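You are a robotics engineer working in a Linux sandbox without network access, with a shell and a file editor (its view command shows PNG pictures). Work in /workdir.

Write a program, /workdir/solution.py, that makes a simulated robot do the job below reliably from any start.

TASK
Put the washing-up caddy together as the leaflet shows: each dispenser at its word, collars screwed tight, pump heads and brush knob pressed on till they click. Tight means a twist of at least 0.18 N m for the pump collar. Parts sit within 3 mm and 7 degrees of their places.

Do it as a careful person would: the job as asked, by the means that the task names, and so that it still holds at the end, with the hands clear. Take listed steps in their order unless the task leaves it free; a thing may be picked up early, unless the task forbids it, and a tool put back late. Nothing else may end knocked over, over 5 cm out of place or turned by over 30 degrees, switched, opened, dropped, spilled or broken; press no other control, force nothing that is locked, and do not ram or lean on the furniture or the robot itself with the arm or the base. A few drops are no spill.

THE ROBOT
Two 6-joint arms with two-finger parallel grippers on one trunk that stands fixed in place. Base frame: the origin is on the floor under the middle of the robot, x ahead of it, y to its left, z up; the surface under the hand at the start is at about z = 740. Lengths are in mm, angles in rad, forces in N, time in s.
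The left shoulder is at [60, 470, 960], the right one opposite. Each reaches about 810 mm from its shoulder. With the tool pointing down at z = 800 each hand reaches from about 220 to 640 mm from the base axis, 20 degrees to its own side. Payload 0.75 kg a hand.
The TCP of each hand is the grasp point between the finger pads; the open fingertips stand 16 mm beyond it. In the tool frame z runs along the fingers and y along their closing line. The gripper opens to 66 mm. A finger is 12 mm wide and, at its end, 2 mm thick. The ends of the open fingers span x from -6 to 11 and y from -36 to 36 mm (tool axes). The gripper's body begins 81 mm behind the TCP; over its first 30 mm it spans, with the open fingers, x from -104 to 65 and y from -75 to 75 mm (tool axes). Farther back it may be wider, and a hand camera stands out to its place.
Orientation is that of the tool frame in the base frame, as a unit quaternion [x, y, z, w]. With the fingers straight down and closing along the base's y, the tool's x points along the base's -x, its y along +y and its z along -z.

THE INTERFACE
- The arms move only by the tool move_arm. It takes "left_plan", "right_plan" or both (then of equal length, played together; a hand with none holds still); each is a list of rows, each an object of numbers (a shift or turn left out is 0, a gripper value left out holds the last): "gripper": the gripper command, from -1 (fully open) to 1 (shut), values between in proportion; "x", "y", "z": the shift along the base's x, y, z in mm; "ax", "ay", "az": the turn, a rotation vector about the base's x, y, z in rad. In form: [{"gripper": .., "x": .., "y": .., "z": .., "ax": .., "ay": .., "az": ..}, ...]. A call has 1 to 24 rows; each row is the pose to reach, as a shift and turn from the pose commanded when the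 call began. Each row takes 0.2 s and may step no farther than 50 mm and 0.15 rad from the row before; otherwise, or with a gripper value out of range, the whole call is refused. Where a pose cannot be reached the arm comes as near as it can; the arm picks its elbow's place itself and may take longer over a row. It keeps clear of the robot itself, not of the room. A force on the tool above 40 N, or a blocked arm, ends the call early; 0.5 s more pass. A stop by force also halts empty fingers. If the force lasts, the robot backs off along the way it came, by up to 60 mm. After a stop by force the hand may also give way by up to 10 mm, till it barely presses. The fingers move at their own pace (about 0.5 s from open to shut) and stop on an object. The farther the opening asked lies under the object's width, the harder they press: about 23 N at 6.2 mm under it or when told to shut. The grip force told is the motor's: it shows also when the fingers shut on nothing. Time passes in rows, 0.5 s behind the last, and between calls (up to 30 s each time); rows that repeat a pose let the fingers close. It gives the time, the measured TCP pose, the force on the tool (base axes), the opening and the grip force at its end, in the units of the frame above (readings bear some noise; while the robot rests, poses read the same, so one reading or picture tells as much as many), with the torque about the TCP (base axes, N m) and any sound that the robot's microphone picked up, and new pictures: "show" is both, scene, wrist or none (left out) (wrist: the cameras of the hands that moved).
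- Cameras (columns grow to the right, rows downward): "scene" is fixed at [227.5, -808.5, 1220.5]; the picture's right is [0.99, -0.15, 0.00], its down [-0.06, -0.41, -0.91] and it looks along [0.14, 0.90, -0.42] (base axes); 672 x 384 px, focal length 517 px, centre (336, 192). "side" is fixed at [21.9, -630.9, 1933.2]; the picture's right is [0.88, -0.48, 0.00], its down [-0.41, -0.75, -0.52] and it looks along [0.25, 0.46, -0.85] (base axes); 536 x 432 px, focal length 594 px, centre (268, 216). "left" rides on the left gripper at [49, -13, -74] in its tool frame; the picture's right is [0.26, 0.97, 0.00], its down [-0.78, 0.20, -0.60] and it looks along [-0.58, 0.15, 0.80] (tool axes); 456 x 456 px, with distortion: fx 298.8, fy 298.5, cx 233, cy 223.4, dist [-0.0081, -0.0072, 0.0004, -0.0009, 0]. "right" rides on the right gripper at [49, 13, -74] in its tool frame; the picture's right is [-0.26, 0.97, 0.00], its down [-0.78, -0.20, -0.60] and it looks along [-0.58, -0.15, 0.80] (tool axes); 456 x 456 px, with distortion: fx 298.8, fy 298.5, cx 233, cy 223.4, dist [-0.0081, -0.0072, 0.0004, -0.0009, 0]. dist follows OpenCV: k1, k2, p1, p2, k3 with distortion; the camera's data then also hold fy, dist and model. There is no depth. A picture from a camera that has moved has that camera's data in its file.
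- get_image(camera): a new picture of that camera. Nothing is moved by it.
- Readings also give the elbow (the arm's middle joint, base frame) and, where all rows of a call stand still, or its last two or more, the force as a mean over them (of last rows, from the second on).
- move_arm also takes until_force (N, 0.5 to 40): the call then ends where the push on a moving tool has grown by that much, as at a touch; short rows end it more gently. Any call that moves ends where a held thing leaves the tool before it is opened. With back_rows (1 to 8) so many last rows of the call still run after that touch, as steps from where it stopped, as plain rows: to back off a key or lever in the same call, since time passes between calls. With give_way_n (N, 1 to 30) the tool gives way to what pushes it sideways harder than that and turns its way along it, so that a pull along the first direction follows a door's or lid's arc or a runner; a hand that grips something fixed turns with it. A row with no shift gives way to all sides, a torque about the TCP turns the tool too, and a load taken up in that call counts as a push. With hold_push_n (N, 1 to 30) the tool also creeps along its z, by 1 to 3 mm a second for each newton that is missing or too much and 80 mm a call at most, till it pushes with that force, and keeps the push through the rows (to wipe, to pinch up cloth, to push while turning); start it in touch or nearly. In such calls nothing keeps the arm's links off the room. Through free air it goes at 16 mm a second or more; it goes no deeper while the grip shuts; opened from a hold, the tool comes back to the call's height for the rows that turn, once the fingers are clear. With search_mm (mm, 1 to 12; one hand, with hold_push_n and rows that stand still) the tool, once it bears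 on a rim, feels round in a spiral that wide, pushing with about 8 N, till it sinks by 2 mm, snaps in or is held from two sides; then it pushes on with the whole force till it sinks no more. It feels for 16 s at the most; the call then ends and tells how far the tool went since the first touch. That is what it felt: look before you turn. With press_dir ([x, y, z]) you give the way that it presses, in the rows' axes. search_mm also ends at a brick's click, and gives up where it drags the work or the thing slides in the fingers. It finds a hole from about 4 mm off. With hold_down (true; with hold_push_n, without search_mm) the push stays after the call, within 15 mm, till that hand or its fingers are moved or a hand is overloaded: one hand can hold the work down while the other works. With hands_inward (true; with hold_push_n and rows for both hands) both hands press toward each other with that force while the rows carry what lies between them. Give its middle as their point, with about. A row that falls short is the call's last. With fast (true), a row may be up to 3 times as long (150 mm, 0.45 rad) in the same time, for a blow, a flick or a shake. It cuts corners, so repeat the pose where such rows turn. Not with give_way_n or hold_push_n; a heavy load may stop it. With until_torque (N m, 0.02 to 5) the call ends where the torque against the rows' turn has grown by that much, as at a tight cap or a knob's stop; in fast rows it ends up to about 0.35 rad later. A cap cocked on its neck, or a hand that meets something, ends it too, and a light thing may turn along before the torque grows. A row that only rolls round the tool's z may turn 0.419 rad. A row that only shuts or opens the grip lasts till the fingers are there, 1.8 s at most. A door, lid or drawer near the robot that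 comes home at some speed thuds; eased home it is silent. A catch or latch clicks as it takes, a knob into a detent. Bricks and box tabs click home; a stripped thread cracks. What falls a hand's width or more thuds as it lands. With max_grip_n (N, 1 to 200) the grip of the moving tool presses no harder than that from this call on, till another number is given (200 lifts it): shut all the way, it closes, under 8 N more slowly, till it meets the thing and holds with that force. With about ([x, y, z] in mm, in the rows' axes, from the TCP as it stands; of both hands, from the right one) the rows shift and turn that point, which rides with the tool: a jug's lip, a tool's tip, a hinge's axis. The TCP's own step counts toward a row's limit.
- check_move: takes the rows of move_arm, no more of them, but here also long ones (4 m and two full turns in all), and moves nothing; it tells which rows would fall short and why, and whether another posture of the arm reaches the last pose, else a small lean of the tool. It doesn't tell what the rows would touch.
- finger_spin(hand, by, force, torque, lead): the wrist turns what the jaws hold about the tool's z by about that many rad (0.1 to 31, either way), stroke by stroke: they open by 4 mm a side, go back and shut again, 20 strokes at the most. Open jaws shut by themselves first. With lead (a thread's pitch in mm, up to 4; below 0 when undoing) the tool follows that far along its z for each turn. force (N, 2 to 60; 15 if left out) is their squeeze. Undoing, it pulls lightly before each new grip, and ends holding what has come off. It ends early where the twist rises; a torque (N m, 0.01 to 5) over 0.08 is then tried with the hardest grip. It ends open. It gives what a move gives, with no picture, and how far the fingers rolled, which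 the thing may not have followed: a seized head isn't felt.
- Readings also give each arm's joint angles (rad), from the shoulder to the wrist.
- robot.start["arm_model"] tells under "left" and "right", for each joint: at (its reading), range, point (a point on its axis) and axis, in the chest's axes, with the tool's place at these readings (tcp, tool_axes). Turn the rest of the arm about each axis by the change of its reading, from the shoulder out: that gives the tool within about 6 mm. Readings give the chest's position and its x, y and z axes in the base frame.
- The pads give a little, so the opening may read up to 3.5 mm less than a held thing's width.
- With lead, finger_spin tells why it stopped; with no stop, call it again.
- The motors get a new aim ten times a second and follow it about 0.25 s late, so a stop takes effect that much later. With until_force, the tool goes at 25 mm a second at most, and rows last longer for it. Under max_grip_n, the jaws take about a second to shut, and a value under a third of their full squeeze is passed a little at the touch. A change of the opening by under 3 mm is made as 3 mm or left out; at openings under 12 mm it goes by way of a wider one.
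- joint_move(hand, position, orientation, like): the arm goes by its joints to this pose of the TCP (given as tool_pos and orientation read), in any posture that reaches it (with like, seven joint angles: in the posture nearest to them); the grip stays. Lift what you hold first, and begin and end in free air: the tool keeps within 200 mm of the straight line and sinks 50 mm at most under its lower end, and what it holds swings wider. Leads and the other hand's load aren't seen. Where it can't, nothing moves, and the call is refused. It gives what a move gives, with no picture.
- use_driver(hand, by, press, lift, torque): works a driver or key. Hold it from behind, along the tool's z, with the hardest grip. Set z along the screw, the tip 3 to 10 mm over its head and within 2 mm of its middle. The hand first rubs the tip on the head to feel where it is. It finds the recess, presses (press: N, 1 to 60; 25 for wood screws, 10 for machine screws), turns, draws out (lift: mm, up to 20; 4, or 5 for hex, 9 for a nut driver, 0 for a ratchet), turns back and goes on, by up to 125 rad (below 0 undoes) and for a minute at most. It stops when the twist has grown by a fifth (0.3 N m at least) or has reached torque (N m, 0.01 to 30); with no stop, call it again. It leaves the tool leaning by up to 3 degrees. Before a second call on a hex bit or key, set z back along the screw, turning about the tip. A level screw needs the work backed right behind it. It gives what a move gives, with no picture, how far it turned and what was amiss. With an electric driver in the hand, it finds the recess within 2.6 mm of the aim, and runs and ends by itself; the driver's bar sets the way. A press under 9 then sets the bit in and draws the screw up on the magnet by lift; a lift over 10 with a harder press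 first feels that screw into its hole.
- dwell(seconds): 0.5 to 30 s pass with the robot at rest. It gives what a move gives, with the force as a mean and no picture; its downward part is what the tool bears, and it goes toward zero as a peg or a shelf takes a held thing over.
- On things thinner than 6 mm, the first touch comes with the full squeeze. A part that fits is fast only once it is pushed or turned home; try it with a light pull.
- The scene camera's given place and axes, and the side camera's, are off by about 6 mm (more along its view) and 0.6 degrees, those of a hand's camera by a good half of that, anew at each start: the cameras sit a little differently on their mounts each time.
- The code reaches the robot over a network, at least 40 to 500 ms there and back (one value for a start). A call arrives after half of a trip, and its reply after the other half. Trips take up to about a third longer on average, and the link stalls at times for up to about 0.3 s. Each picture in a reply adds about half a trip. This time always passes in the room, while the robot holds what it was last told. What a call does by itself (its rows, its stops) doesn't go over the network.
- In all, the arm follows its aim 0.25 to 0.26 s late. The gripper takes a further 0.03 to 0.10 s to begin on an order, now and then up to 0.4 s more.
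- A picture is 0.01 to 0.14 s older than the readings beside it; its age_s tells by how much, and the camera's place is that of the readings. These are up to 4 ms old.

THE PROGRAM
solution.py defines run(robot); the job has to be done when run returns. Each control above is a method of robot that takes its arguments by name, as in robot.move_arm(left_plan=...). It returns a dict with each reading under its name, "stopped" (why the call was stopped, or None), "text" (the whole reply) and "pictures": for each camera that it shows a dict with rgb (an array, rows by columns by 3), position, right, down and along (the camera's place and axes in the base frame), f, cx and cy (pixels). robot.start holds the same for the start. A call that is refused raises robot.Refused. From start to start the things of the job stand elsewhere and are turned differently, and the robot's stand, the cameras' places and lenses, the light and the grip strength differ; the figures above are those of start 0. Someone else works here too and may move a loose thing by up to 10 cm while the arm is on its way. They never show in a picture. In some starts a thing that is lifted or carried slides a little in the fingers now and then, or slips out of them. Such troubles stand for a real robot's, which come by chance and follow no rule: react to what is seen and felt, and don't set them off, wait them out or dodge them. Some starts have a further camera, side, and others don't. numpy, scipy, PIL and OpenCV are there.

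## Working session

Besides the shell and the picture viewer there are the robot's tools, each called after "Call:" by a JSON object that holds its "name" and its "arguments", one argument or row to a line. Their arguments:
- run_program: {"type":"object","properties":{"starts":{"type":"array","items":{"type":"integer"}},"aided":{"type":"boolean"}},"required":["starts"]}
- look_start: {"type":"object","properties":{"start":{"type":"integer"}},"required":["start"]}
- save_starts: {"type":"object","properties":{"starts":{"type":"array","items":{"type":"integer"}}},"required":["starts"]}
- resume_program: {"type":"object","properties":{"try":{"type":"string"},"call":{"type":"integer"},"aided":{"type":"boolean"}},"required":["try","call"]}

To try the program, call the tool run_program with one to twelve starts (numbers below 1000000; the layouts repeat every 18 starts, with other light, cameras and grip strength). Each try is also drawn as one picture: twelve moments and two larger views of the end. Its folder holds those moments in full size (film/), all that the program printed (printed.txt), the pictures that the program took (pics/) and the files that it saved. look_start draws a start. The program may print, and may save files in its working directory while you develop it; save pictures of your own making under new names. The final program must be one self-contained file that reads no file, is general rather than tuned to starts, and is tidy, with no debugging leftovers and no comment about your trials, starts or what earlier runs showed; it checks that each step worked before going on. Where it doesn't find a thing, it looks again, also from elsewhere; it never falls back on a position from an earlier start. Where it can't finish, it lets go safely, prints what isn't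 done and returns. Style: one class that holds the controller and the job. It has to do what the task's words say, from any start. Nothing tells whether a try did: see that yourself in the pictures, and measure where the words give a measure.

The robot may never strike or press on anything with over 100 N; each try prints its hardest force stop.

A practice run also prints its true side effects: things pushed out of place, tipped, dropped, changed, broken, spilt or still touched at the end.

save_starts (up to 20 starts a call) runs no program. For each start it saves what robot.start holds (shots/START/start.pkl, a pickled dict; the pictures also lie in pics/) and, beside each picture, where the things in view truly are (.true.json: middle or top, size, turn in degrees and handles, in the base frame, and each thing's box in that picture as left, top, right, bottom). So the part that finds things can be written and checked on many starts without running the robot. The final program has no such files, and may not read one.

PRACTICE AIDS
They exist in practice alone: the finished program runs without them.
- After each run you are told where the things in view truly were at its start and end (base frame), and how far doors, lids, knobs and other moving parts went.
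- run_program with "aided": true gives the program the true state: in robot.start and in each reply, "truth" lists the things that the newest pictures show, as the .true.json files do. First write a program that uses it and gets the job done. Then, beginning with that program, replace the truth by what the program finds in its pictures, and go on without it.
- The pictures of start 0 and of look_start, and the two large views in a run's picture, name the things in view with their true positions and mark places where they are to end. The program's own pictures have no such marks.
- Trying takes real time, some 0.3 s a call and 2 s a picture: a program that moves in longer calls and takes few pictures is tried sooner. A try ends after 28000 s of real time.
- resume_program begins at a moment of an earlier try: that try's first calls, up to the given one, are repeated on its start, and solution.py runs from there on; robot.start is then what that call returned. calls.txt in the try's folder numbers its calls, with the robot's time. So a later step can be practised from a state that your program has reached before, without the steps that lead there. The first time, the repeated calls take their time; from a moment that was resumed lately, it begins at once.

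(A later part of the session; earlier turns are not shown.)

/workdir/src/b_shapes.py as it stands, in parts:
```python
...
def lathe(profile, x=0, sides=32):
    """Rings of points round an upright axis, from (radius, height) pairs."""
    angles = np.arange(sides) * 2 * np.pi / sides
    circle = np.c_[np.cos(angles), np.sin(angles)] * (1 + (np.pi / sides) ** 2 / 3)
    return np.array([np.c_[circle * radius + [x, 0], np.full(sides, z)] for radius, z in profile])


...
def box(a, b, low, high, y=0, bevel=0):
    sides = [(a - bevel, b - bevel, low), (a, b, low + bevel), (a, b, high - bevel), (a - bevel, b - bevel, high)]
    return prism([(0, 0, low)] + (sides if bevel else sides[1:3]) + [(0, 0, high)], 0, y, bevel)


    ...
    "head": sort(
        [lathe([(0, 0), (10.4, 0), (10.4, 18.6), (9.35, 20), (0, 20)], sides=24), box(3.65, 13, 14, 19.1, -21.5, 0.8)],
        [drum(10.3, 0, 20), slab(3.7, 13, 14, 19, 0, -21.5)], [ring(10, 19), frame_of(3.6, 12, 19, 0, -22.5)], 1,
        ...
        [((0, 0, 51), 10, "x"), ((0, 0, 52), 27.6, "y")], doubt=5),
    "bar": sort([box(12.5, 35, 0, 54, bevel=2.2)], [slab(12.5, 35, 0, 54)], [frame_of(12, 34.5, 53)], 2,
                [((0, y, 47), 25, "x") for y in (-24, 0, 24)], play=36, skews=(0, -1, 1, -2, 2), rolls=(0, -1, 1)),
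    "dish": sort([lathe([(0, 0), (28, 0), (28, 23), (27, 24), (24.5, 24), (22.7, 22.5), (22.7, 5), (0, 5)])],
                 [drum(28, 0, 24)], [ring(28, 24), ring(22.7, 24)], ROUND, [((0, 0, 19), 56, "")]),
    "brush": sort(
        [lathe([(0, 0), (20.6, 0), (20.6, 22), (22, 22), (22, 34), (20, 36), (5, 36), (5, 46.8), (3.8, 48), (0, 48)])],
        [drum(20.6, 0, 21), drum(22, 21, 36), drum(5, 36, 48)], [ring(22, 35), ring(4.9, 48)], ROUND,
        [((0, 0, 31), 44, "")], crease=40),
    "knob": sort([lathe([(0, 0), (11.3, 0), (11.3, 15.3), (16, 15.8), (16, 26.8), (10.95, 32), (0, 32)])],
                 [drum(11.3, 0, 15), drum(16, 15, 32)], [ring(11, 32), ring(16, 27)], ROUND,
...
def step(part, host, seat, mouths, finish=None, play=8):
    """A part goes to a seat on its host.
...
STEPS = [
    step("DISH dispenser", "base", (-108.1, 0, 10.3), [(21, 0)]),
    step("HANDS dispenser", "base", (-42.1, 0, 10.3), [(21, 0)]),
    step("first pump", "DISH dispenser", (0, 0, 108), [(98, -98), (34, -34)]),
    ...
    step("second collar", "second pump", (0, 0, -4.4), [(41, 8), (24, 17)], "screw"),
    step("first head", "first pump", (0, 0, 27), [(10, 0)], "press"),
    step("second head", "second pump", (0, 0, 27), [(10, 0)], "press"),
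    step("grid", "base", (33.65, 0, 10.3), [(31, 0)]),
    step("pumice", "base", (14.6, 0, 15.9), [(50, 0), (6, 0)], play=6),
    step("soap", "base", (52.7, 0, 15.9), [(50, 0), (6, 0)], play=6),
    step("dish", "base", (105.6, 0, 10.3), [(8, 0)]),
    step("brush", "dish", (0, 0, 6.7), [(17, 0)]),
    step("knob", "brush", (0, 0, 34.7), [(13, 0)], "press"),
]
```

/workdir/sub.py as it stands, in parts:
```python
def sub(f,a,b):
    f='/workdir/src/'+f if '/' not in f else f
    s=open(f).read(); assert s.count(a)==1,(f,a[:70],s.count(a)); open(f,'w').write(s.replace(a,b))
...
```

```bash
cd /workdir && cat src/h_handle.py; cat dev.py xc.py x4.py; cat res.py
```

```text
    # ------------------------------------------------------------ handling

    def pass_to(self, part, parent, frame=None):
        """Lets a part ride on another parent from now on."""
        frame = inverse(self.place(parent)) @ self.place(part) if frame is None else frame
        self.settle(part, frame, parent, [0.5, 0.5, 0.5, 0.008, 0.008, 0.008])

    def close_on(self, hand, part, width):
        self.grip(hand, 0)
        self.note("  width", self.arms[hand].opening, width, self.reading[hand + "_grip_force"])
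        if not -4.5 < self.arms[hand].opening - width < 3:
            raise Mishap(f"the {part.name} is not between the fingers")

    def straddle(self, part, hand, opening, goal):
        """Brings the open fingers round a part, after two looks from above. The goal follows the part."""
        depth = carry(self.place(part), part.kind.skin)[:, 2].max() - goal()[2, 3] + 16
        self.stir(part, 1.5)
        self.travel(hand, raised(goal(), depth + 45), min(opening, 66))
        self.look(hand, part)
        self.glide(hand, raised(goal(), depth + 5))
        self.look(hand, part)
        self.home_in(hand, raised(goal(), depth + 5))
        self.glide(hand, goal(), 12, free=False)
        self.note("  grasp miss", untwist(inverse(goal()) @ self.place(self.tools[hand])) * [1, 1, 1, 57, 57, 57])

    def seize(self, part, plan):
        hand, tool = plan.hand, self.tools[plan.hand]
        self.straddle(part, hand, plan.width + part.kind.play, lambda: self.place(part) @ plan.meet)
        self.close_on(hand, part, plan.width)
        miss = untwist(inverse(self.place(part) @ plan.meet) @ self.place(tool)) * [1, 0, 1, 0, 1, 0]
        self.pass_to(part, tool, inverse(plan.grasp @ twist(miss)))
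        self.stir(part, 1)
        part.width = plan.width

    def pick(self, part, plan):
        self.seize(part, plan)
        self.glide(plan.hand, raised(self.place(self.tools[plan.hand]), self.lift_of(part)), 15)
        self.look(plan.hand)

    def let_go(self, hand, parent, play):
        """Opens the fingers and draws the hand up, clear of what it held."""
        part, tool = self.held(hand), self.tools[hand]
        self.pass_to(part, parent)
        self.grip(hand, min(part.width + play, 66))
        top = carry(self.place(part), part.kind.skin)[:, 2].max()
        self.glide(hand, raised(self.place(tool), top + 25 - self.place(tool)[2, 3]), 15)

    def set_down(self, hand, spot):
        """Stands the load on the table."""
        part = self.held(hand)
        self.travel(hand, raised(spot, 20) @ inverse(part.frame))
        self.look(hand)
        self.home_in(hand, raised(spot, 20) @ inverse(part.frame), 4)
        self.glide(hand, raised(spot, -2) @ inverse(part.frame), 8, free=False)
        self.note("  down", untwist(inverse(spot) @ self.place(part)) * [1, 1, 1, 57, 57, 57])
        self.let_go(hand, None, 14)
        self.stand_at(part, part.frame, 2)
        self.look(hand, part)

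    def put_aside(self, hand, step):
        """Stands the load on the spot from which it is best taken anew."""
        part, options = self.held(hand), []
        for spot, onward in self.detours(step, self.seat_costs(step)):
            costs = onward + self.costs(hand, part, spot @ NOTCHES @ inverse(part.frame), part.width + 14, 25)
            options.append((costs.min(), spot @ NOTCHES[costs.argmin()]))
        cost, spot = min(options, key=lambda option: option[0], default=(np.inf, None))
        if cost == np.inf:
            raise Mishap("there is no place to set down the " + part.name)
        self.set_down(hand, spot)

    def hand_over(self, part, plan):
        """Passes a pump to the other hand, which takes it by the stem."""
        giver, taker = plan.hand, plan.taker
        grasp = inverse(part.frame)
        self.travel(giver, pose(MEETING) @ spin(2, -1.3 * SIDE[giver] - azimuth_of(grasp)) @ grasp)
        self.look(giver)
        turn = 1.3 * SIDE[giver] - azimuth_of(self.place(part) @ taker.grasp)
        taker.grasp = taker.meet = spin(2, turn) @ taker.grasp
        self.busy = None
        self.seize(part, taker)
        self.busy = giver
        self.grip(giver, 40)
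        self.glide(giver, self.place(self.tools[giver]) @ pose([0, 0, -70]))
        self.park(giver)
        self.look(taker.hand)

    # ------------------------------------------------------------ joining

    def offset(self, step, seat):
        """How far a step's part is from a seat on its host."""
        return untwist(inverse(self.place(self.parts[step.host]) @ seat) @ self.place(self.parts[step.part]))

    def over(self, step, seat, height):
        """The tool's pose that holds a step's part so high over a seat."""
        return self.place(self.parts[step.host]) @ raised(seat, height) @ inverse(self.parts[step.part].frame)

    def easiest(self, hand, step):
        """Of the turns on the seat that look alike, the one that suits the present grasp best; None if none does."""
        part, seats = self.held(hand), self.seats(step)
        costs = self.costs(hand, part, self.over(step, seats, 0), part.width + step.play, step.mouths[0][0] + 20)
        self.note("  easiest", costs.min())
        return seats[costs.argmin()] if costs.min() < np.inf else None

    def thread(self, hand, step, seat, height, level):
        """Lowers the load into a mouth. While it lands on the rim, it looks anew and aims a little differently."""
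        part, host, arm = self.parts[step.part], self.parts[step.host], self.arms[hand]
        for attempt in range(8):
            self.glide(hand, self.over(step, seat, height + 5), 10)
            for _ in range(3):
                self.look(hand, host)
                self.note("  off", (self.offset(step, seat) - [0, 0, height + 5, 0, 0, 0]) * [1, 1, 1, 57, 57, 57])
                if not self.home_in(hand, self.over(step, seat, height + 5)):
                    break
            aside = 0.7 * np.sqrt(max(attempt - 1, 0)) * np.array([np.cos(2.4 * attempt), np.sin(2.4 * attempt), 0])
            goal, point = pose(aside) @ self.over(step, seat, height - 1), carry(part.frame, [0, 0, level])
            last, reach = self.trim(hand, goal, point), length(self.place(part)[:2, 3] - SHOULDER[hand][:2])
            moves = [lambda: self.follow(hand, [arm.joints + [0, last + 6 / reach, 0, 0, 0, 0]], 5, free=False),
                     lambda: self.push(hand, 2), lambda: self.scrub(hand, goal, point)]
            for move in moves + [lambda: self.push(hand, 6)] * (step.finish == "press"):
                move()
                self.note("  entered", attempt, (self.offset(step, seat) - [0, 0, height, 0, 0, 0]) * [1, 1, 1, 57, 57, 57])
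                if self.offset(step, seat)[2] < height - 3:
                    return
        raise Mishap(f"the {part.name} does not go in")

    def press(self, hand, step, seat):
        """Pushes the load straight down, harder and harder, till it clicks."""
        aim = self.arms[hand].aim
        for force in range(0, 36, 4):
            self.note("  press", force, self.clicked, self.offset(step, seat) * [1, 1, 1, 57, 57, 57], np.array(self.reading[hand + "_force"]))
            if self.clicked:
                break
            self.push(hand, 4)
        self.play(hand, [aim], 6)
        if not self.clicked:
            raise Mishap(f"the {step.part} did not click")

    def insert(self, hand, step, seat):
        """Brings the load to its seat and lets go of it."""
        part, host = self.parts[step.part], self.parts[step.host]
        for node in self.lineage(host):
            self.stir(node, 1)
        self.travel(hand, self.over(step, seat, step.mouths[0][0] + 30))
        self.look(hand, host)
        self.clicked = False
        for mouth in step.mouths:
            self.thread(hand, step, seat, *mouth)
        self.glide(hand, self.over(step, seat, -3), 8, free=False)
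        self.note("  seated", self.offset(step, seat) * [1, 1, 1, 57, 57, 57])
        if step.finish == "press":
            self.press(hand, step, seat)
        else:
            self.look(hand, host)
            self.note("  seen", self.offset(step, seat) * [1, 1, 1, 57, 57, 57])
            if self.offset(step, seat)[2] > 4:
                raise Mishap(f"the {part.name} does not go down")
        self.let_go(hand, host, step.play)
        self.pass_to(part, host, step.seat if self.clicked else part.frame @ inverse(seat) @ step.seat)
        self.stir(part, 1.5)
        self.look(hand, part)

    def in_place(self, step):
        """Whether a step's part was last seen on its seat."""
        part = self.parts[step.part]
        if part.parent is not self.parts[step.host]:
            return False
        off = self.offset(step, step.seat)
        self.note("  in place?", off * [1, 1, 1, 57, 57, 57])
        return length(off[:3]) < 2.8 and length(off[3:5 if part.kind.turns == ROUND else 6]) < 0.1

    def screw(self, step):
        """Turns a collar down, in long strokes and at last in small steps, till it keeps up a firm twist."""
        collar = self.parts[step.part]
        plan = self.plan_strokes(collar)
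        hand, turn, firm = plan.hand, plan.sweep, 0

        def round_it(angle, height=0):
            return pose(self.place(collar)[:3, 3] + [0, 0, height]) @ spin(2, angle) @ plan.grasp

        def swing(start, end, height):
            arc = np.linspace(start, end, int(abs(end - start) / 0.2) + 2)[1:]
            self.follow(hand, [self.posture(hand, round_it(angle, height)) for angle in arc], free=not height)

        self.straddle(collar, hand, plan.width + 10, lambda: round_it(plan.sweep))
        for stroke in range(int(8 * np.pi / plan.sweep)):
            self.home_in(hand, round_it(plan.sweep))
            self.close_on(hand, collar, plan.width)
            turn, firm = plan.sweep, 0
            while turn > 0.01 and firm < 3:
                by = min(max((collar.rest[2, 3] - SNUG_AT) * 2 * np.pi / PITCH, 0.1), turn)
                sunk = min(by * PITCH / 2 / np.pi, collar.rest[2, 3] - TIGHT_AT)
                collar.rest, collar.frame = raised(collar.rest, -sunk), raised(collar.frame, -sunk)
                swing(turn, turn - by, -2.5)
                felt = -np.dot(self.reading[hand + "_wrist_torque"], self.place(self.tools[hand])[:3, 2])
                turn, firm = turn - by, firm + sum(felt > FIRM) if felt > FIRM[0] else 0
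                self.note("  stroke", stroke, round(np.degrees(plan.sweep * (stroke + 1) - turn)), round(felt, 2), self.arms[hand].opening, collar.frame[:3, 3])
            self.grip(hand, plan.width + 10)
            if firm >= 3:
                break
            swing(turn, plan.sweep, 0)
            if stroke % 2:
                self.look(hand, collar)
        self.glide(hand, raised(self.place(self.tools[hand]), 25), 12)
        self.stir(collar, 2)
        self.look(hand, collar)
        self.note("  screwed", firm, collar.frame[:3, 3], "bottle", untwist(inverse(collar.parent.parent.rest) @ collar.parent.parent.frame) * [1, 1, 1, 57, 57, 57])
        if firm < 3 or collar.frame[2, 3] > TIGHT_AT + 1.5:
            raise Mishap(f"the {collar.name} is not tight")

    # ------------------------------------------------------------ the job

    def survey(self):
        """Looks over the table, from a little elsewhere each time, till all things are found."""
        for shift in ([0, 0, 0], [30, 50, 10], [-30, -40, 30]):
            if self.take_stock(self.tour(HANDS, shift)):
                return
        raise Mishap("not found: " + ", ".join(part.name for part in self.parts.values() if not part.found))

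    def holder(self, part):
        return next((hand for hand in HANDS if self.held(hand) is part), None)

    def make_room(self):
        """Sets aside one part that would be out of reach at its turn; tells whether there is no such part left."""
        for step in STEPS:
            if self.holder(self.parts[step.part]):
                self.put_aside(self.holder(self.parts[step.part]), step)
        step, shunned = self.in_the_way()
        if step:
            self.fetch(step, self.plan(step, True, shunned))
        return step is None

    def fetch(self, step, plan):
        part = self.parts[step.part]
        self.note("plan", part.name, plan.hand, round(plan.cost, 1), "tilt", round(np.degrees(np.arctan2(-plan.grasp[2, 0], -plan.grasp[2, 2]))), "slant", untwist(inverse(plan.grasp) @ plan.meet)[3:] * 57, "spot", None if plan.spot is None else plan.spot[:2, 3], "taker", plan.taker and plan.taker.hand)
        self.pick(part, plan)
        if plan.spot is not None:
            self.set_down(plan.hand, plan.spot)
        elif plan.taker:
            self.hand_over(part, plan)

    def advance(self, step):
        """Does the next thing that a step needs; tells whether the step is done."""
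        part = self.parts[step.part]
        hand = self.holder(part)
        if hand:
            seat = self.easiest(hand, step)
            if seat is None:
                self.put_aside(hand, step)
            else:
                self.insert(hand, step, seat)
        elif part.rest is not None and part.parent is self.parts[step.host]:
            if step.finish == "screw":
                self.screw(step)
            self.done.add(step.part)
        elif self.in_place(step):
            self.lodge(part, part.parent, step.seat)
        else:
            self.fetch(step, self.plan(step))
        return step.part in self.done

    def recover(self, mishap):
        """Backs the hand off after a mishap, and notes what has gone astray."""
        for hand in HANDS:
            load = self.held(hand)
            if load and self.arms[hand].opening < load.width - 4.5:
                self.pass_to(load, None)
                load.found = False
        if isinstance(mishap, Missing) and not self.holder(mishap.part):
            mishap.part.found = False
        if self.busy:
            if not self.held(self.busy) and self.reading[self.busy + "_grip_force"] > 3:
                self.grip(self.busy, min(self.arms[self.busy].opening + 12, 66))
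            self.glide(self.busy, raised(self.place(self.tools[self.busy]), 40), 12)

    def persist(self, action, *arguments):
        """Repeats an action till it tells that it is done, and recovers from mishaps on the way."""
        trouble, mishaps = None, 0
        for _ in range(20):
            try:
                if trouble:
                    self.recover(trouble)
                trouble = None
                for part in self.parts.values():
                    if not part.found:
                        self.search(part)
                if action(*arguments):
                    return
            except Mishap as mishap:
                self.note("MISHAP", mishap)
                trouble, mishaps = mishap, mishaps + 1
                if mishaps > 5:
                    raise
        raise Mishap("no headway")

    def work(self):
        self.survey()
        self.persist(self.make_room)
        for step in STEPS:
            self.persist(self.advance, step)
        self.park(self.busy)


import pickle, time, traceback, os, sys, zlib, base64
np.set_printoptions(suppress=True, linewidth=220, precision=2)
LOG = open("log.txt", "a", buffering=1)
DEG = np.array([1, 1, 1, 57.3, 57.3, 57.3])
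def log(*w): print(*w, file=LOG)
class Proxy:
    def __init__(s, robot, n=0):
        s.robot, s.start, s.Refused, s.calls, s.n = robot, robot.start, robot.Refused, [], n
        s.keep('start', {}, robot.start)
    def keep(s, name, kw, r):
        d = dict(r); d['call'] = (name, kw); d['wall'] = time.time(); d['cpu'] = time.process_time(); d['n'] = s.n
        d['pictures'] = {c: {k: v for k, v in p.items() if k != 'rgb'} for c, p in (r.get('pictures') or {}).items()}
        s.calls.append(d)
        extra = [l for l in r.get('text', '').split('\n') if not l.startswith(('left', 'right', 'chest', 'clock', 'stop'))]
        if extra and name != 'start' or r.get('stopped'): log('  !!', s.n, name, r.get('stopped'), extra)
    def __getattr__(s, name):
        def call(**kw):
            r = getattr(s.robot, name)(**kw); s.n += 1; s.keep(name, kw, r); return r
        return call
def dump_state(J):
    nodes = []
    for n in J.nodes:
        d = {k: v for k, v in vars(n).items() if k not in ('kind', 'parent', 'slot', 'tint')}
        d['parent'] = J.nodes.index(n.parent) if n.parent else None
        nodes.append(d)
    rest = {k: v for k, v in vars(J).items() if k in ('busy', 'work_area', 'spread', 'done', 'memo')}
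    return zlib.compress(pickle.dumps((nodes, rest, getattr(J.robot, 'n', 0))))
def load_state(J, blob):
    nodes, rest, n = pickle.loads(zlib.decompress(blob))
    for node, d in zip(J.nodes, nodes):
        vars(node).update(d); node.parent = J.nodes[d['parent']] if d['parent'] is not None else None
    vars(J).update(rest)
    return n
class DevJob(CaddyJob):
    def note(self, *w): log(*w)
    def snap(self, hand):
        v = CaddyJob.snap(self, hand)
        os.makedirs('st', exist_ok=True); open(f'st/{self.robot.n}.pkl', 'wb').write(dump_state(self))
        log(f' snap {self.robot.n} {hand}')
        return v
    def send(self, hand, aims, opening=None, **options):
        r = CaddyJob.send(self, hand, aims, opening, **options)
        self.robot.calls[-1]['aim'] = np.array(aims[-1]); self.robot.calls[-1]['hand'] = hand
        return r
    def follow(self, hand, postures, pace=45, opening=None, free=True):
        q0 = self.arms[hand].joints
        out = CaddyJob.follow(self, hand, postures, pace, opening, free)
        q = self.arms[hand].joints
        self.robot.calls[-1]['follow'] = (q0, postures[-1], q, free)
        if VERBOSE: log(f'   f{self.robot.n} step', np.round(1000 * (postures[-1] - q0)).astype(int), 'err', np.round(1000 * (q - postures[-1]), 1), (forward(hand, q) - forward(hand, postures[-1]))[:3, 3])
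        return out
    def checkpoint(self, name):
        os.makedirs('ck', exist_ok=True); open(f'ck/{self.robot.n}.pkl', 'wb').write(dump_state(self))
        log(f'== {name} call {self.robot.n} t={self.reading["clock"]} cpu={time.process_time():.0f}')
VERBOSE = False
RESUME = None
def begin(robot):
    P = Proxy(robot)
    global RESUME
    if RESUME:
        RESUME = RESUME[min(RESUME, key=lambda c: abs(c - robot.start['clock']))]
        first = pickle.loads(zlib.decompress(base64.b64decode(RESUME[1])))
        P.start = first
        J = DevJob(P); P.n = load_state(J, base64.b64decode(RESUME[0])); J.reading = robot.start
    else:
        J = DevJob(P)
    return J
def run(robot):
    J = begin(robot)
    try:
        experiment(J)
    except Exception:
        log(traceback.format_exc()); print(traceback.format_exc()[-130:])
    pickle.dump(J.robot.calls, open('log.pkl', 'wb'))
def park(self, hand):
    self.travel(hand, pointing([290, 470, 1030] if hand == 'left' else [480, -560, 1040], 0)); self.busy = None
DevJob.park = park
def experiment(J):
    if not RESUME:
        J.survey(); J.checkpoint('survey')
    if not J.done:
        J.persist(J.make_room); J.checkpoint('room')
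    for step in STEPS:
        if step.part not in J.done:
            J.persist(J.advance, step); J.checkpoint(step.part)
    J.park(J.busy)
    print('ALL DONE')
# usage: python res.py extra.py RUN:CALL ...  -> solution.py that resumes at any of these
import sys,os,pickle,zlib,base64,glob
out={}
for a in sys.argv[2:]:
    run,call=a.split(':')
    f=[p for d in('ck','st') for p in glob.glob(f'runs/{run}/{d}/{call}.pkl')][0]
    s=run.split('start')[1]
    first=next(L for L in (pickle.load(open(p,'rb'))[0] for p in sorted(glob.glob(f'runs/*_start{s}/log.pkl'),reverse=True)) if L['clock']<0.5)
    first={k:v for k,v in first.items() if k!='truth'}
    first['pictures']={c:{k:v for k,v in p.items() if k!='rgb'} for c,p in first['pictures'].items()}
    clock=[r for r in pickle.load(open(f'runs/{run}/log.pkl','rb')) if r['n']==int(call)][0]['clock']
    out[round(clock,1)]=(base64.b64encode(open(f,'rb').read()),base64.b64encode(zlib.compress(pickle.dumps(first))))
open('_resume.py','w').write(f"RESUME = {out!r}\n")
os.system(f'./build.sh solution.py dev.py _resume.py xc.py {sys.argv[1]}')
```

```bash
cd /workdir && cp -r src src_old_d && cat sub.py && cat > e1.py <<'EOF'
from sub import *
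f='src/b_shapes.py'
sub(f,'[lathe([(0, 0), (10.4, 0), (10.4, 18.6), (9.35, 20), (0, 20)], sides=24), box(3.65, 13, 14, 19.1, -21.5, 0.8)],',
 '[lathe([(0, 0), (10.4, 0), (10.4, 18.5), (8.9, 20), (0, 20)], sides=24),\n         box(3.65, 12.5, 12.8, 19.1, -21.5, 0.8)],')
sub(f,'box(12.5, 35, 0, 54, bevel=2.2)','box(12.5, 35.2, 0, 53.8, bevel=2)')
sub(f,'[(0, 0), (28, 0), (28, 23), (27, 24), (24.5, 24), (22.7, 22.5), (22.7, 5), (0, 5)]','[(0, 0), (28, 0), (28, 23), (26.5, 24), (24.5, 24), (22.8, 21.6), (22.8, 5), (0, 5)]')
sub(f,'[(0, 0), (20.6, 0), (20.6, 22), (22, 22), (22, 34), (20, 36), (5, 36), (5, 46.8), (3.8, 48), (0, 48)])],','[(0, 0), (21.2, 0), (21.2, 20.5), (22, 20.5), (22, 34), (20, 36), (5, 36), (5, 46.7), (3.8, 48),\n                (0, 48)])],')
sub(f,'[((0, 0, 31), 44, "")], crease=40)','[((0, 0, 31), 44, "")], crease=35)')
sub(f,'[(0, 0), (11.3, 0), (11.3, 15.3), (16, 15.8), (16, 26.8), (10.95, 32), (0, 32)]','[(0, 0), (11.8, 0), (11.8, 15.6), (16, 15.6), (16, 26.8), (11.1, 32), (0, 32)]')
sub(f,'(-108.1, 0, 10.3)','(-108.1, 0, 10)')
sub(f,'(-42.1, 0, 10.3)','(-42.1, 0, 10)')
sub(f,'(33.65, 0, 10.3)','(33.65, 0, 10)')
sub(f,'(105.6, 0, 10.3)','(105.6, 0, 10)')
sub(f,'step("first head", "first pump", (0, 0, 27), [(10, 0)]','step("first head", "first pump", (0, 0, 26.5), [(10.5, 0)]')
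sub(f,'step("second head", "second pump", (0, 0, 27), [(10, 0)]','step("second head", "second pump", (0, 0, 26.5), [(10.5, 0)]')
sub(f,'(14.6, 0, 15.9)','(14.6, 0, 16)')
sub(f,'(52.7, 0, 15.9)','(52.7, 0, 16)')
sub(f,'(0, 0, 6.7), [(17, 0)]','(0, 0, 5), [(19, 0)]')
sub(f,'(0, 0, 34.7), [(13, 0)]','(0, 0, 36), [(12, 0)]')
EOF
python e1.py && grep -n "step(" src/b_shapes.py; cat off.py | head -80; ls *.py
```

```text
def sub(f,a,b):
    f='/workdir/src/'+f if '/' not in f else f
    s=open(f).read(); assert s.count(a)==1,(f,a[:70],s.count(a)); open(f,'w').write(s.replace(a,b))
def between(f,a,z,b):
    f='/workdir/src/'+f if '/' not in f else f
    s=open(f).read(); assert s.count(a)==1,(f,a,s.count(a)); i=s.index(a); j=s.index(z,i+1) if z else len(s); open(f,'w').write(s[:i]+b+s[j:])
262:def step(part, host, seat, mouths, finish=None, play=8):
272:    step("DISH dispenser", "base", (-108.1, 0, 10), [(21, 0)]),
273:    step("HANDS dispenser", "base", (-42.1, 0, 10), [(21, 0)]),
274:    step("first pump", "DISH dispenser", (0, 0, 108), [(98, -98), (34, -34)]),
275:    step("second pump", "HANDS dispenser", (0, 0, 108), [(98, -98), (34, -34)]),
276:    step("first collar", "first pump", (0, 0, -4.4), [(41, 8), (24, 17)], "screw"),
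277:    step("second collar", "second pump", (0, 0, -4.4), [(41, 8), (24, 17)], "screw"),
278:    step("first head", "first pump", (0, 0, 26.5), [(10.5, 0)], "press"),
279:    step("second head", "second pump", (0, 0, 26.5), [(10.5, 0)], "press"),
280:    step("grid", "base", (33.65, 0, 10), [(31, 0)]),
281:    step("pumice", "base", (14.6, 0, 16), [(50, 0), (6, 0)], play=6),
282:    step("soap", "base", (52.7, 0, 16), [(50, 0), (6, 0)], play=6),
283:    step("dish", "base", (105.6, 0, 10), [(8, 0)]),
284:    step("brush", "dish", (0, 0, 5), [(19, 0)]),
285:    step("knob", "brush", (0, 0, 36), [(12, 0)], "press"),
import numpy as np, cv2, os, time, importlib, sys, tools
os.system('./build.sh job.py')
from job import *
np.set_printoptions(suppress=True,linewidth=200,precision=2)
def setup(run,tags=('survey',),cls=None):
    L=tools.load(run)
    J=(cls or CaddyJob)(Record(start=L[0]))
    V=[]
    for r in L[1:]:
        for c,p in (r.get('pictures') or {}).items():
            if c in HANDS and (tags is None or r['tag'].startswith(tags)):
                v=make_view(p,c,read_joints(c,r),r[c+'_grip_width']); v.rgb=p['rgb']; v.tag=r['tag']; V.append(v)
    T={}
    for r in L:
        for t in r.get('truth') or []: T.setdefault((t['name'],tuple(t['centre'])),t)
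    return J,V,list(T.values())
def overlay(J,v,k=2,extra=()):
    im=cv2.resize(v.rgb,None,fx=k,fy=k,interpolation=cv2.INTER_CUBIC)
    sc=J.screens(v)+list(extra)
    for it in sc:
        for p in trace(v,*it,sc,3).pixels: cv2.circle(im,tuple(np.round(((p+.5)*k-.5)*16).astype(int)),12,(255,0,255),-1,cv2.LINE_AA,4)
    return im
KN={'caddy base':'base','dish soap dispenser':'bottle','hand soap dispenser':'bottle','soap pump':'pump','pump collar':'collar','pump head':'head','drain grid':'grid','pumice block':'bar','laundry soap bar':'bar','brush dish':'dish','brush head':'brush','brush knob':'knob','pump block':'block'}
def tframe(t):
    f=pose([*t['centre'][:2],TABLE],[0,0,np.radians(t['yaw'])])
    if t['name']=='pump head': f=f@pose([0,12,0])
    if t['name']=='soap pump': f=raised(f,t['foot_top_z'][1]-37-TABLE)
    return f
import glob
def replies(run):
    L=tools.load(run); F=[f for f in sorted(glob.glob(f'runs/{run}/pics/*.png')) if not os.path.basename(f).startswith('000')]
    k=0
    for r in L[1:]:
        for c,p in r['pictures'].items():
            assert F[k].endswith(c+'.png'),(F[k],c); p['file']=F[k]; k+=1
    return L
def viewof(r,c):
    p=r['pictures'][c]; rgb=tools.rd(p['file']); v=make_view(dict(p,rgb=rgb),c,read_joints(c,r),r[c+'_grip_width']); v.rgb=rgb; return v
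def survey_views(run,cls=None):
    L=replies(run); J=(cls or CaddyJob)(Record(start=L[0]))
    V=[viewof(r,c) for r in L[1:] for c in r['pictures']][:14]
    V=[V[i+k] for i in range(7) for k in (0,7)]
    T={}
    for r in L[:32]:
        for t in r.get('truth') or []: T.setdefault((t['name'],tuple(t['centre'])),t)
    return J,V,list(T.values())
def gauge(J,T):
    P=[];Q=[]
    for n,p in J.parts.items():
        ts=[tframe(t)[:3,3] for t in T if KN.get(t['name'])==PARTS[n][0]]
        if ts and p.found:
            x=J.place(p)[:3,3]; t=min(ts,key=lambda t:length(t-x))
            if length(t-x)<25: P.append(x[0]+1j*x[1]); Q.append(t[0]+1j*t[1])
    P,Q=np.array(P),np.array(Q); r=((Q-Q.mean())*np.conj(P-P.mean())).sum(); r/=abs(r); t=Q.mean()-r*P.mean()
    return pose([t.real,t.imag,0],[0,0,np.angle(r)])
LEAF={0:(664,-23,4),1:(626,111,0),10:(683,89,1),11:(667,-112,0),14:(721,122,3),16:(725,-6,-3),2:(635,10,-1),3:(678,-74,0),4:(638,22,3),5:(632,-85,-2),6:(680,-103,0),8:(680,-34,2),9:(687,17,0),7:(652,20,0),12:(682,10,0),17:(680,160,3),13:(670,0,0),15:(670,0,0)}
TN={'caddy base':['base'],'dish soap dispenser':['DISH dispenser'],'hand soap dispenser':['HANDS dispenser'],'soap pump':['first pump','second pump'],'pump collar':['first collar','second collar'],'pump head':['first head','second head'],'drain grid':['grid'],'pumice block':['pumice'],'laundry soap bar':['soap'],'brush dish':['dish'],'brush head':['brush'],'brush knob':['knob'],'pump block':['pump block']}
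def ideal(s,cls=None):
    J=(cls or CaddyJob)(Record(start=tools.start(s)))
    T=tools.truth(s)
    for f in glob.glob(f'runs/011_start{s}/log.pkl'):
        T=T+[t for r in pickle.load(open(f,'rb')) for t in r.get('truth') or []]
    seen=[]
    for t in T:
        if (t['name'],t['centre']) in seen: continue
        seen.append((t['name'],t['centre']))
        for n in TN.get(t['name'],[]):
            if not J.parts[n].found: J.parts[n].frame=tframe(t); J.parts[n].found=True; break
    x,y,a=LEAF[s]; J.stand_at(J.parts['leaflet'],pose([x,y,740],[0,0,np.radians(a)]),1)
    J.outline_work_area()
    return J
import pickle
import pickle, zlib
def load_state(J, blob):
    nodes, rest, n = pickle.loads(zlib.decompress(blob))
    for node, d in zip(J.nodes, nodes):
        vars(node).update(d); node.parent = J.nodes[d['parent']] if d['parent'] is not None else None
    vars(J).update(rest)
class Loud(CaddyJob):
    def note(self,*w): print(*w)
_resume.py
dev.py
e1.py
e2.py
e3.py
e4.py
e5.py
e6.py
fit1.py
fit2.py
fit3.py
fit4.py
fit5.py
fit6.py
fit7.py
fit8.py
fs.py
job.py
kin.py
lay.py
off.py
res.py
sect.py
show.py
show2.py
shp.py
solution.py
sub.py
t1.py
t10.py
t11.py
t12.py
t13.py
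t14.py
t15.py
t16.py
t17.py
t18.py
t19.py
t2.py
t20.py
t21.py
t22.py
t23.py
t24.py
t3.py
t4.py
t5.py
t6.py
t7.py
t8.py
t9.py
tools.py
tr.py
vis.py
x1.py
x2.py
x3.py
x4.py
xc.py
xlib.py
```

```bash
cd /workdir && grep -n "MISHAP\|^==\|^plan" runs/028_start12/log.txt | head -80; grep -n "MISHAP\|^==\|^plan" runs/028_start5/log.txt | head -60
```

```text
29:== survey call 39 t=79.8 cpu=25
30:plan knob right 6.3 tilt 45 slant [-0.  0.  0.] spot [300.  40.] taker None
44:== room call 57 t=137.2 cpu=29
45:plan DISH dispenser left 1.9 tilt 15 slant [ 0.  0. -0.] spot [370. -50.] taker None
59:plan DISH dispenser right 0.1 tilt 5 slant [-0.  0. -0.] spot None taker None
86:== DISH dispenser call 99 t=215.6 cpu=34
87:plan HANDS dispenser left 1.1 tilt 30 slant [-0.  0. -0.] spot None taker None
122:== HANDS dispenser call 127 t=262.6 cpu=35
123:plan first pump right 0.7 tilt 25 slant [0. 0. 0.] spot None taker None
171:== first pump call 161 t=320.1 cpu=38
172:plan second pump right 0.7 tilt 25 slant [0. 0. 0.] spot None taker None
220:== second pump call 196 t=375.9 cpu=40
221:plan first collar right 1.6 tilt 20 slant [-0. -0. -0.] spot None taker None
331:== first collar call 289 t=554.1 cpu=44
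332:plan second collar right 1.2 tilt 20 slant [-0. -0. -0.] spot None taker None
461:== second collar call 398 t=758.1 cpu=49
462:plan first head right 0.8 tilt 5 slant [ 0.  0. -0.] spot None taker None
498:== first head call 427 t=803.1 cpu=50
499:plan second head right 1.4 tilt 15 slant [0. 0. 0.] spot None taker None
547:== second head call 459 t=854.2 cpu=52
548:plan grid left 2.3 tilt 35 slant [-0.  0.  0.] spot None taker None
575:== grid call 483 t=895.7 cpu=54
576:plan pumice left 2.8 tilt -30 slant [-0.  0.  0.] spot None taker None
610:== pumice call 514 t=952.8 cpu=56
611:plan soap right 3.1 tilt 0 slant [0. 0. 0.] spot [320. -50.] taker None
625:plan soap left 2.0 tilt 5 slant [0. 0. 0.] spot None taker None
661:== soap call 562 t=1047.0 cpu=65
662:plan dish right 2.8 tilt 0 slant [-0.  0. -0.] spot [360. -20.] taker None
676:plan dish left 1.5 tilt 5 slant [ 0.  0. -0.] spot None taker None
703:== dish call 603 t=1125.8 cpu=71
704:plan brush right 2.0 tilt 0 slant [0. 0. 0.] spot [340. -30.] taker None
718:plan brush left 0.8 tilt 5 slant [-0.  0.  0.] spot None taker None
749:== brush call 646 t=1205.6 cpu=77
750:plan knob left 0.2 tilt 5 slant [-0.  0.  0.] spot None taker None
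796:MISHAP the knob did not click
828:plan knob left 0.2 tilt 5 slant [-0. -0. -0.] spot None taker None
873:MISHAP the knob did not click
909:MISHAP the knob did not click
967:MISHAP the knob did not click
1013:MISHAP the knob did not click
1059:MISHAP the knob did not click
29:== survey call 40 t=86.2 cpu=28
30:== room call 40 t=86.2 cpu=29
31:plan DISH dispenser right 1.5 tilt 35 slant [ 0.  0. -0.] spot None taker None
55:== DISH dispenser call 65 t=158.8 cpu=30
56:plan HANDS dispenser left 1.3 tilt 35 slant [-0.  0.  0.] spot None taker None
83:== HANDS dispenser call 89 t=204.2 cpu=32
84:plan first pump right 0.1 tilt 5 slant [ 0.  0. -0.] spot None taker None
123:== first pump call 118 t=259.1 cpu=34
124:plan second pump right 0.2 tilt 10 slant [-0. -0. -0.] spot None taker None
168:== second pump call 146 t=307.9 cpu=37
169:plan first collar right 0.9 tilt 10 slant [ 0. -0.  0.] spot None taker None
285:== first collar call 239 t=497.1 cpu=41
286:plan second collar right 0.7 tilt 5 slant [-0. -0. -0.] spot None taker None
396:== second collar call 329 t=680.0 cpu=45
397:plan first head right 0.8 tilt 0 slant [0. 0. 0.] spot None taker None
432:plan first head right 0.4 tilt 0 slant [-0.  0.  0.] spot None taker None
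477:MISHAP the first head did not click
484:MISHAP the first pump is not where it was
527:MISHAP the first head did not click
534:MISHAP the first pump is not where it was
552:MISHAP the first pump is nowhere to be seen
569:MISHAP the first pump is nowhere to be seen
```

```bash
cd /workdir && sed -n 397,434p runs/028_start5/log.txt; echo; sed -n 462,547p runs/028_start12/log.txt; sed -n 750,830p runs/028_start12/log.txt
```

```text
plan first head right 0.8 tilt 0 slant [0. 0. 0.] spot None taker None
 snap 332 right
  see first head [0.69] [89] [ 1.59  0.33 -0.48 -0.07  0.1  -1.14]
 snap 334 right
  see first head [0.68] [117] [ 0.08 -0.15 -0.58 -0.05  0.16 -0.14]
  grasp miss [-0.28 -0.76 -1.5   0.21 -0.07  0.21]
  width 20.1 21 33.1
 snap 338 right
  see first head [0.64] [135] [-0.82 -0.82 -0.74 -0.75  0.82 -1.72]
  easiest 0.4070302059436131
 snap 341 right
  see first head [0.66] [134] [-0.06 -0.13  0.08 -0.33  0.26 -0.53]
  see base [0.6  0.62] [144, 84, 16, 11] [ 1.85  0.13 -0.04 -0.05 -0.04 -0.12]
  see DISH dispenser [0.7] [50] [-0.56 -0.07 -0.27  0.25 -0.39 -0.25]
  see first pump [0.62] [42] [ 0.27  0.12  0.01 -0.28  0.52 -0.02]
 snap 343 right
  see first head [0.64] [134] [ 0.   -0.06 -0.02 -0.15  0.07 -0.27]
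  see base [0.68] [150, 86, 19] [ 0.7  -0.18  0.2  -0.05 -0.04  0.13]
  see DISH dispenser [0.73] [53] [-0.43  0.1  -0.14  0.22 -0.09 -0.22]
  see first pump [0.73] [10] [-0.21  0.08 -0.01 -0.05 -0.07  0.  ]
  off [-0.36 -0.23 -1.24  0.04  0.47 -0.36]
  entered 0 [-0.01  0.07 -4.19  0.61  0.99 -0.33]
  seated [ 2.42 -0.97  4.65 -0.74 -0.71  0.18]
  press 0 False [ 2.42 -0.97  4.65 -0.74 -0.71  0.18] [6.6 5.4 6.2]
  press 4 False [ 1.9  -0.52  4.22 -0.7  -0.76  0.29] [3.8 3.2 6.3]
  press 8 False [ 0.91 -0.32  3.05 -0.64 -0.66  0.27] [ 6.2  4.9 10.7]
  press 12 False [ 0.66  0.04  2.69 -0.53 -0.7   0.28] [-1.5 -1.3  8.5]
  press 16 False [ 0.82 -0.16  2.52 -0.56 -0.73  0.28] [ 0.7  1.6 12.1]
  !! 352 move_arm None ['heard: snap']
  press 20 True [-0.58  0.47 -1.5  -0.37 -0.3   0.2 ] [ 3.2  3.8 12.2]
 snap 356 right
  see base [0.71] [157, 71, 31, 25] [ 0.07 -0.22 -0.14 -0.01  0.04 -0.02]
  see DISH dispenser [0.72] [44] [-0.35 -0.   -0.26  0.16 -0.26  0.51]
  see first head [0.7] [115] [ 0.98  0.54 -0.68  0.44  0.38 -7.74]
  in place? [ 0.78  0.54 -0.61  0.37  0.23 -7.52]
plan first head right 0.4 tilt 0 slant [-0.  0.  0.] spot None taker None
 snap 359 right
  see base [0.54 0.59 0.59] [254, 55, 50, 25] [-1.91  0.53  0.65 -0.04  0.   -0.56]

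plan first head right 0.8 tilt 5 slant [ 0.  0. -0.] spot None taker None
 snap 401 right
  see first head [0.65] [92] [ 0.31 -0.94 -0.66  0.19  0.06 -0.6 ]
 snap 403 right
  see first head [0.66] [115] [ 0.23 -0.45 -0.28  0.22  0.08  0.22]
  grasp miss [-2.01  0.26 -1.24  0.08 -0.6  -0.55]
  width 19.6 21 33.2
 snap 408 right
  see first head [0.65] [103] [ 1.71 -2.04 -0.21  0.43  1.85 -0.22]
  easiest 0.3442678559697055
 snap 411 right
  see first head [0.78] [101] [ 0.02 -0.09  0.12 -0.45  0.23  0.15]
  see base [0.71] [248, 91, 60, 27, 12] [ 0.01  0.18  0.65 -0.08 -0.05 -0.08]
  see DISH dispenser [0.77] [43] [ 0.07 -0.35 -0.14 -0.08  0.06 -0.31]
  see first pump [0.62] [54] [-0.04  0.11  0.19 -0.03  0.17  0.01]
 snap 413 right
  see first head [0.76] [102] [-0.03  0.03  0.05 -0.1   0.16 -0.14]
  see base [0.76] [252, 100, 33, 22] [-0.06 -0.35  0.4  -0.06 -0.04  0.01]
  see DISH dispenser [0.84] [51] [ 0.1  -0.17 -0.13 -0.07 -0.01 -0.1 ]
  see first pump [0.71] [15] [-0.03  0.08 -0.02 -0.02  0.01  0.  ]
  off [ 0.14  1.21 -0.12 -0.07 -0.05  0.24]
  entered 0 [ 0.53 -0.55 -2.91 -0.3   0.43  0.36]
  entered 0 [ 0.54 -0.29 -4.09 -0.01  0.66  0.38]
  seated [ 1.38 -0.98  4.98 -0.57 -0.57  0.19]
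  press 0 False [ 1.38 -0.98  4.98 -0.57 -0.57  0.19] [8.8 7.7 6. ]
  press 4 False [ 0.51 -0.39  4.57 -0.59 -0.56  0.17] [1.8 0.8 5.4]
  press 8 False [ 0.39 -0.25  4.36 -0.53 -0.54  0.17] [5.4 3.9 9.8]
  press 12 False [ 0.62 -0.31  3.57 -0.6  -0.58  0.18] [ 5.4  4.9 10.3]
  press 16 False [ 0.12  0.55  2.89 -0.32 -0.48  0.16] [-4.8 -2.9 10.8]
  !! 423 move_arm None ['heard: snap']
  press 20 True [-0.66  0.92 -1.25 -0.24 -0.23  0.18] [ 7.9  7.5 14. ]
 snap 427 right
  see base [0.74] [246, 86, 31, 29] [-0.03 -0.03  0.28 -0.07 -0.02 -0.  ]
  see DISH dispenser [0.86] [52] [ 0.15  0.05 -0.13 -0.09 -0.03  0.31]
  see first head [0.64] [104] [ 0.38 -0.36 -0.95  0.39  0.38 -1.75]
  in place? [ 0.27 -0.23 -0.83  0.27  0.28 -1.7 ]
== first head call 427 t=803.1 cpu=50
plan second head right 1.4 tilt 15 slant [0. 0. 0.] spot None taker None
 snap 430 right
  see second head [0.75] [92] [ 0.16 -1.53 -0.28  0.19  0.07  0.54]
 snap 432 right
  see second head [0.76] [112] [ 0.04 -0.35 -0.27  0.2   0.08  0.06]
  grasp miss [-1.81  0.84 -1.63 -0.33 -0.18  0.09]
  width 19.9 21 33.4
 snap 436 right
  see second head [0.81] [113] [ 0.03 -0.24  0.42  0.57  0.66  0.42]
  easiest 0.5620875135283229
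 snap 439 right
  see second head [0.78] [113] [-0.    0.03  0.04  0.03  0.02 -0.21]
  see base [0.75] [194, 91, 84, 47, 18] [ 0.2   0.35 -0.32  0.05  0.1  -0.08]
  see HANDS dispenser [0.9] [39] [-0.05  0.    0.02  0.    0.08 -0.34]
  see second pump [0.67] [56] [-0.29 -0.08  0.18  0.05  0.05  0.02]
 snap 441 right
  see second head [0.77] [113] [-0.01  0.02 -0.01 -0.01  0.04  0.2 ]
  see base [0.78] [210, 110, 68, 60, 22, 11] [ 0.31 -0.06  0.22  0.01 -0.03 -0.05]
  see HANDS dispenser [0.79] [53] [-0.02  0.15  0.13 -0.1   0.04  0.13]
  see second pump [0.75] [21] [-0.29 -0.03 -0.01 -0.02  0.05 -0.01]
  off [ 0.45 -0.41 -2.62  0.11 -0.15 -0.18]
 snap 443 right
  see second head [0.81] [112] [0.   0.02 0.02 0.03 0.03 0.1 ]
  see base [0.77] [209, 107, 60, 57, 22, 10] [-0.35 -0.02  0.06  0.02  0.05  0.03]
  see HANDS dispenser [0.79] [51] [-0.    0.04  0.18 -0.11  0.02 -0.07]
  see second pump [0.7] [39] [-0.14  0.01  0.04  0.07  0.09 -0.  ]
  off [ 0.92 -1.05  2.53 -0.19 -0.12  0.47]
 snap 446 right
  see second head [0.79] [111] [-0.01  0.04  0.03  0.02  0.01  0.08]
  see base [0.79] [218, 109, 69, 65, 21] [-0.15  0.15  0.04  0.02  0.02  0.  ]
  see HANDS dispenser [0.79] [52] [ 0.02  0.08  0.14 -0.05 -0.   -0.07]
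  see second pump [0.68] [21] [-0.23 -0.02 -0.   -0.06  0.13 -0.  ]
  off [-0.56 -0.33 -0.07  0.05 -0.03 -0.05]
  entered 0 [ 0.49 -0.78 -1.92  0.49 -0.09 -0.08]
  entered 0 [ 0.82 -0.82 -3.6   0.67  0.16 -0.15]
  seated [ 1.4  -1.55  5.43 -0.45 -0.52 -0.21]
  press 0 False [ 1.4  -1.55  5.43 -0.45 -0.52 -0.21] [10.   9.1  4.8]
  press 4 False [ 0.68 -0.89  4.77 -0.64 -0.41 -0.23] [2.2 1.9 3.4]
  press 8 False [ 0.36 -0.59  4.44 -0.7  -0.49 -0.31] [2.9 1.8 6.5]
  press 12 False [-0.51 -0.09  4.26 -0.52 -0.3  -0.4 ] [-3.7 -4.9  6.5]
  press 16 False [-0.14 -0.59  3.44 -0.41 -0.32 -0.48] [ 7.   6.8 13.6]
  !! 455 move_arm None ['heard: snap']
  press 20 True [-0.73  0.33 -1.   -0.16  0.01 -0.25] [ 7.6  7.1 14.7]
 snap 459 right
  see base [0.77] [203, 87, 71, 58, 21] [-0.29  0.08  0.08  0.03  0.06  0.07]
  see HANDS dispenser [0.86] [45] [ 0.   -0.13  0.17  0.07  0.13  0.47]
  see second head [0.83] [105] [ 0.07 -0.44 -0.99  0.58  0.22 -1.33]
  in place? [ 0.04 -0.29 -0.9   0.42  0.18 -1.3 ]
== second head call 459 t=854.2 cpu=52
plan knob left 0.2 tilt 5 slant [-0.  0.  0.] spot None taker None
 snap 649 left
  see knob [0.78] [106] [ 0.44 -0.31  0.02 -0.01  0.03 -0.  ]
 snap 651 left
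  see knob [0.71] [149] [-0.43 -0.11  0.22  0.02  0.28  0.02]
  grasp miss [-2.88  0.96 -3.   -0.06 -0.59 -0.45]
  width 30.3 32 33.3
 snap 655 left
  see knob [0.73] [170] [-0.62  0.05  0.53  0.19  0.94  0.02]
  easiest 0.10801164539816291
 snap 658 left
  see knob [0.73] [170] [-0.11 -0.04  0.09 -0.06  0.07  0.17]
  see base [0.66] [240, 37, 28, 19] [ 0.1   0.34 -0.33 -0.02  0.11 -0.02]
  see dish [0.87] [87] [ 0.42  0.34  0.05 -0.35  0.15  0.02]
  see brush [0.45 0.53 0.53] [102] [ 0.75  1.34  2.11 -1.24 -0.61  0.01]
 snap 660 left
  see knob [0.71] [170] [-0.06 -0.01  0.11  0.01  0.01  0.14]
  see base [0.73] [224, 41, 18] [-0.51  0.24 -0.58 -0.07  0.06 -0.08]
  see dish [0.81] [87] [ 0.23  0.18 -0.04 -0.13  0.03  0.01]
  see brush [0.52 0.56 0.64] [85] [ 0.33 -1.46 -2.93 -3.23 -0.57 -0.01]
  off [ 0.03  0.68  0.8  -2.31  2.78  0.52]
 snap 664 left
  see knob [0.7] [170] [-0.02 -0.03  0.   -0.01  0.03  0.09]
  see base [0.7] [215, 36, 19] [-0.07 -0.09 -0.01 -0.13  0.01 -0.14]
  see dish [0.77] [97] [ 0.22  0.21  0.04 -0.16  0.08  0.01]
  see brush [0.57 0.61] [85] [ 0.12 -0.51 -0.53 -1.55 -0.41  0.  ]
  off [ 0.83  0.18  0.76 -1.08  1.22  0.27]
 snap 666 left
  see knob [0.71] [170] [ 0.   -0.03 -0.03 -0.05  0.07  0.21]
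  see base [0.72] [215, 36, 17] [ 0.06 -0.1  -0.32 -0.09  0.    0.01]
  see dish [0.81] [85] [ 0.15  0.11  0.04 -0.01  0.03  0.01]
  see brush [0.56 0.62] [82] [ 0.02 -0.7  -0.55 -1.63  0.05  0.  ]
  off [-0.08  0.23 -0.81 -0.94  1.41  0.07]
  entered 0 [ 1.57  0.46  0.07  0.16 -0.26 -0.4 ]
  entered 0 [ 1.73  0.41 -0.05  0.16 -0.25 -0.4 ]
  entered 0 [ 1.51  0.92 -3.1   0.05 -0.07 -0.05]
  seated [ 3.93  1.44  6.74  0.08 -0.98  0.26]
  press 0 False [ 3.93  1.44  6.74  0.08 -0.98  0.26] [-1.1  1.1 11.9]
  press 4 False [ 4.46  1.22  6.22 -0.08 -1.15 -0.  ] [-2.7  2.3 13. ]
  press 8 False [ 4.39  1.33  6.03  0.   -1.21  0.08] [ 1.  -1.7 15.5]
  press 12 False [ 4.36  1.17  5.73 -0.01 -1.23  0.07] [ 2.1 -3.1 19.4]
  press 16 False [ 4.18  1.4   5.44  0.08 -1.22  0.22] [-0.6 -0.5 20.5]
  press 20 False [ 3.23  1.63  4.53  0.15 -0.99  0.21] [-3.4  4.  21.4]
  press 24 False [ 2.32  1.86  2.72  0.2  -0.77  0.46] [-2.7  3.1 24.5]
  press 28 False [ 1.54  1.92  0.41  0.02 -0.53  0.58] [ 3.5 -4.2 27. ]
  press 32 False [ 0.05  2.02 -0.09  0.12 -0.24  0.06] [ 0.9 -1.1 28.4]
MISHAP the knob did not click
  easiest 0.12586533964080238
 snap 688 left
  see knob [0.21 0.69] [179] [ 3.01 -0.99  7.72 -1.73 -5.59 -0.34]
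  see base [0.68] [191, 26, 22] [-0.12  0.13 -0.81 -0.02  0.05 -0.33]
  see dish [0.76] [86] [ 0.06  0.03  0.15 -0.1   0.01  0.01]
  see brush [0.64] [108] [ 0.26  0.55 -0.41  0.74  0.27  0.  ]
 snap 690 left
  see knob [0.7] [179] [ 0.07 -0.09  0.24 -0.1  -0.32 -0.17]
  see base [0.72] [226, 38, 11] [-0.3   0.12 -0.05 -0.08 -0.03  0.08]
  see dish [0.77] [97] [-0.04 -0.2   0.03 -0.   -0.05 -0.01]
  see brush [0.63] [86] [ 0.22  0.26 -0.14  0.1  -0.04 -0.  ]
  off [ 0.87  0.45  2.57  0.13 -0.93 -0.09]
 snap 693 left
  see knob [0.69] [180] [ 0.   -0.01  0.09  0.01 -0.1  -0.11]
  see base [0.71] [227, 37, 13] [-0.12 -0.32 -0.15 -0.06 -0.01  0.05]
  see dish [0.76] [96] [-0.01 -0.14 -0.05 -0.01 -0.04 -0.  ]
  see brush [0.65] [83] [ 0.15  0.26 -0.16 -0.05 -0.05  0.  ]
  off [ 0.25 -0.34  1.05  0.01 -0.32 -0.35]
  entered 0 [-1.08  0.33 -5.82  0.2   0.41 -0.57]
  seated [ 1.63  0.23  1.83  0.06 -0.2   0.22]
  press 0 False [ 1.63  0.23  1.83  0.06 -0.2   0.22] [ 4.8 -5.  10.3]
  press 4 False [ 2.5   0.23  1.41  0.08 -0.62  0.19] [ 7.4 -5.3 13.2]
  press 8 False [ 2.64  0.27  1.14  0.04 -0.74  0.18] [ 6.8 -6.2 15.5]
  !! 701 move_arm None ['heard: snap']
  press 12 True [ 1.88  0.02  0.52  0.02 -0.55  0.2 ] [ 4.7 -4.2 18.6]
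 snap 705 left
  see base [0.65] [268, 45, 0, 18] [ 0.07  0.06 -0.47  0.02  0.    0.07]
  see dish [0.84] [96] [-0.07 -0.37  0.08 -0.13 -0.04 -0.01]
  see brush [0.56 0.6  0.66] [72] [-0.4  -0.78 -1.05 -2.44  1.4  -0.  ]
  see knob [0.79] [143] [-1.08 -2.11  2.16  3.61 -1.46  0.  ]
  in place? [-1.03 -1.94  1.78  1.86 -1.06  0.  ]
plan knob left 0.2 tilt 5 slant [-0. -0. -0.] spot None taker None
 snap 708 left
  see base [0.68] [249, 47, 27, 20, 16, 11] [ 0.19 -0.42 -0.54 -0.07  0.04  0.06]
```

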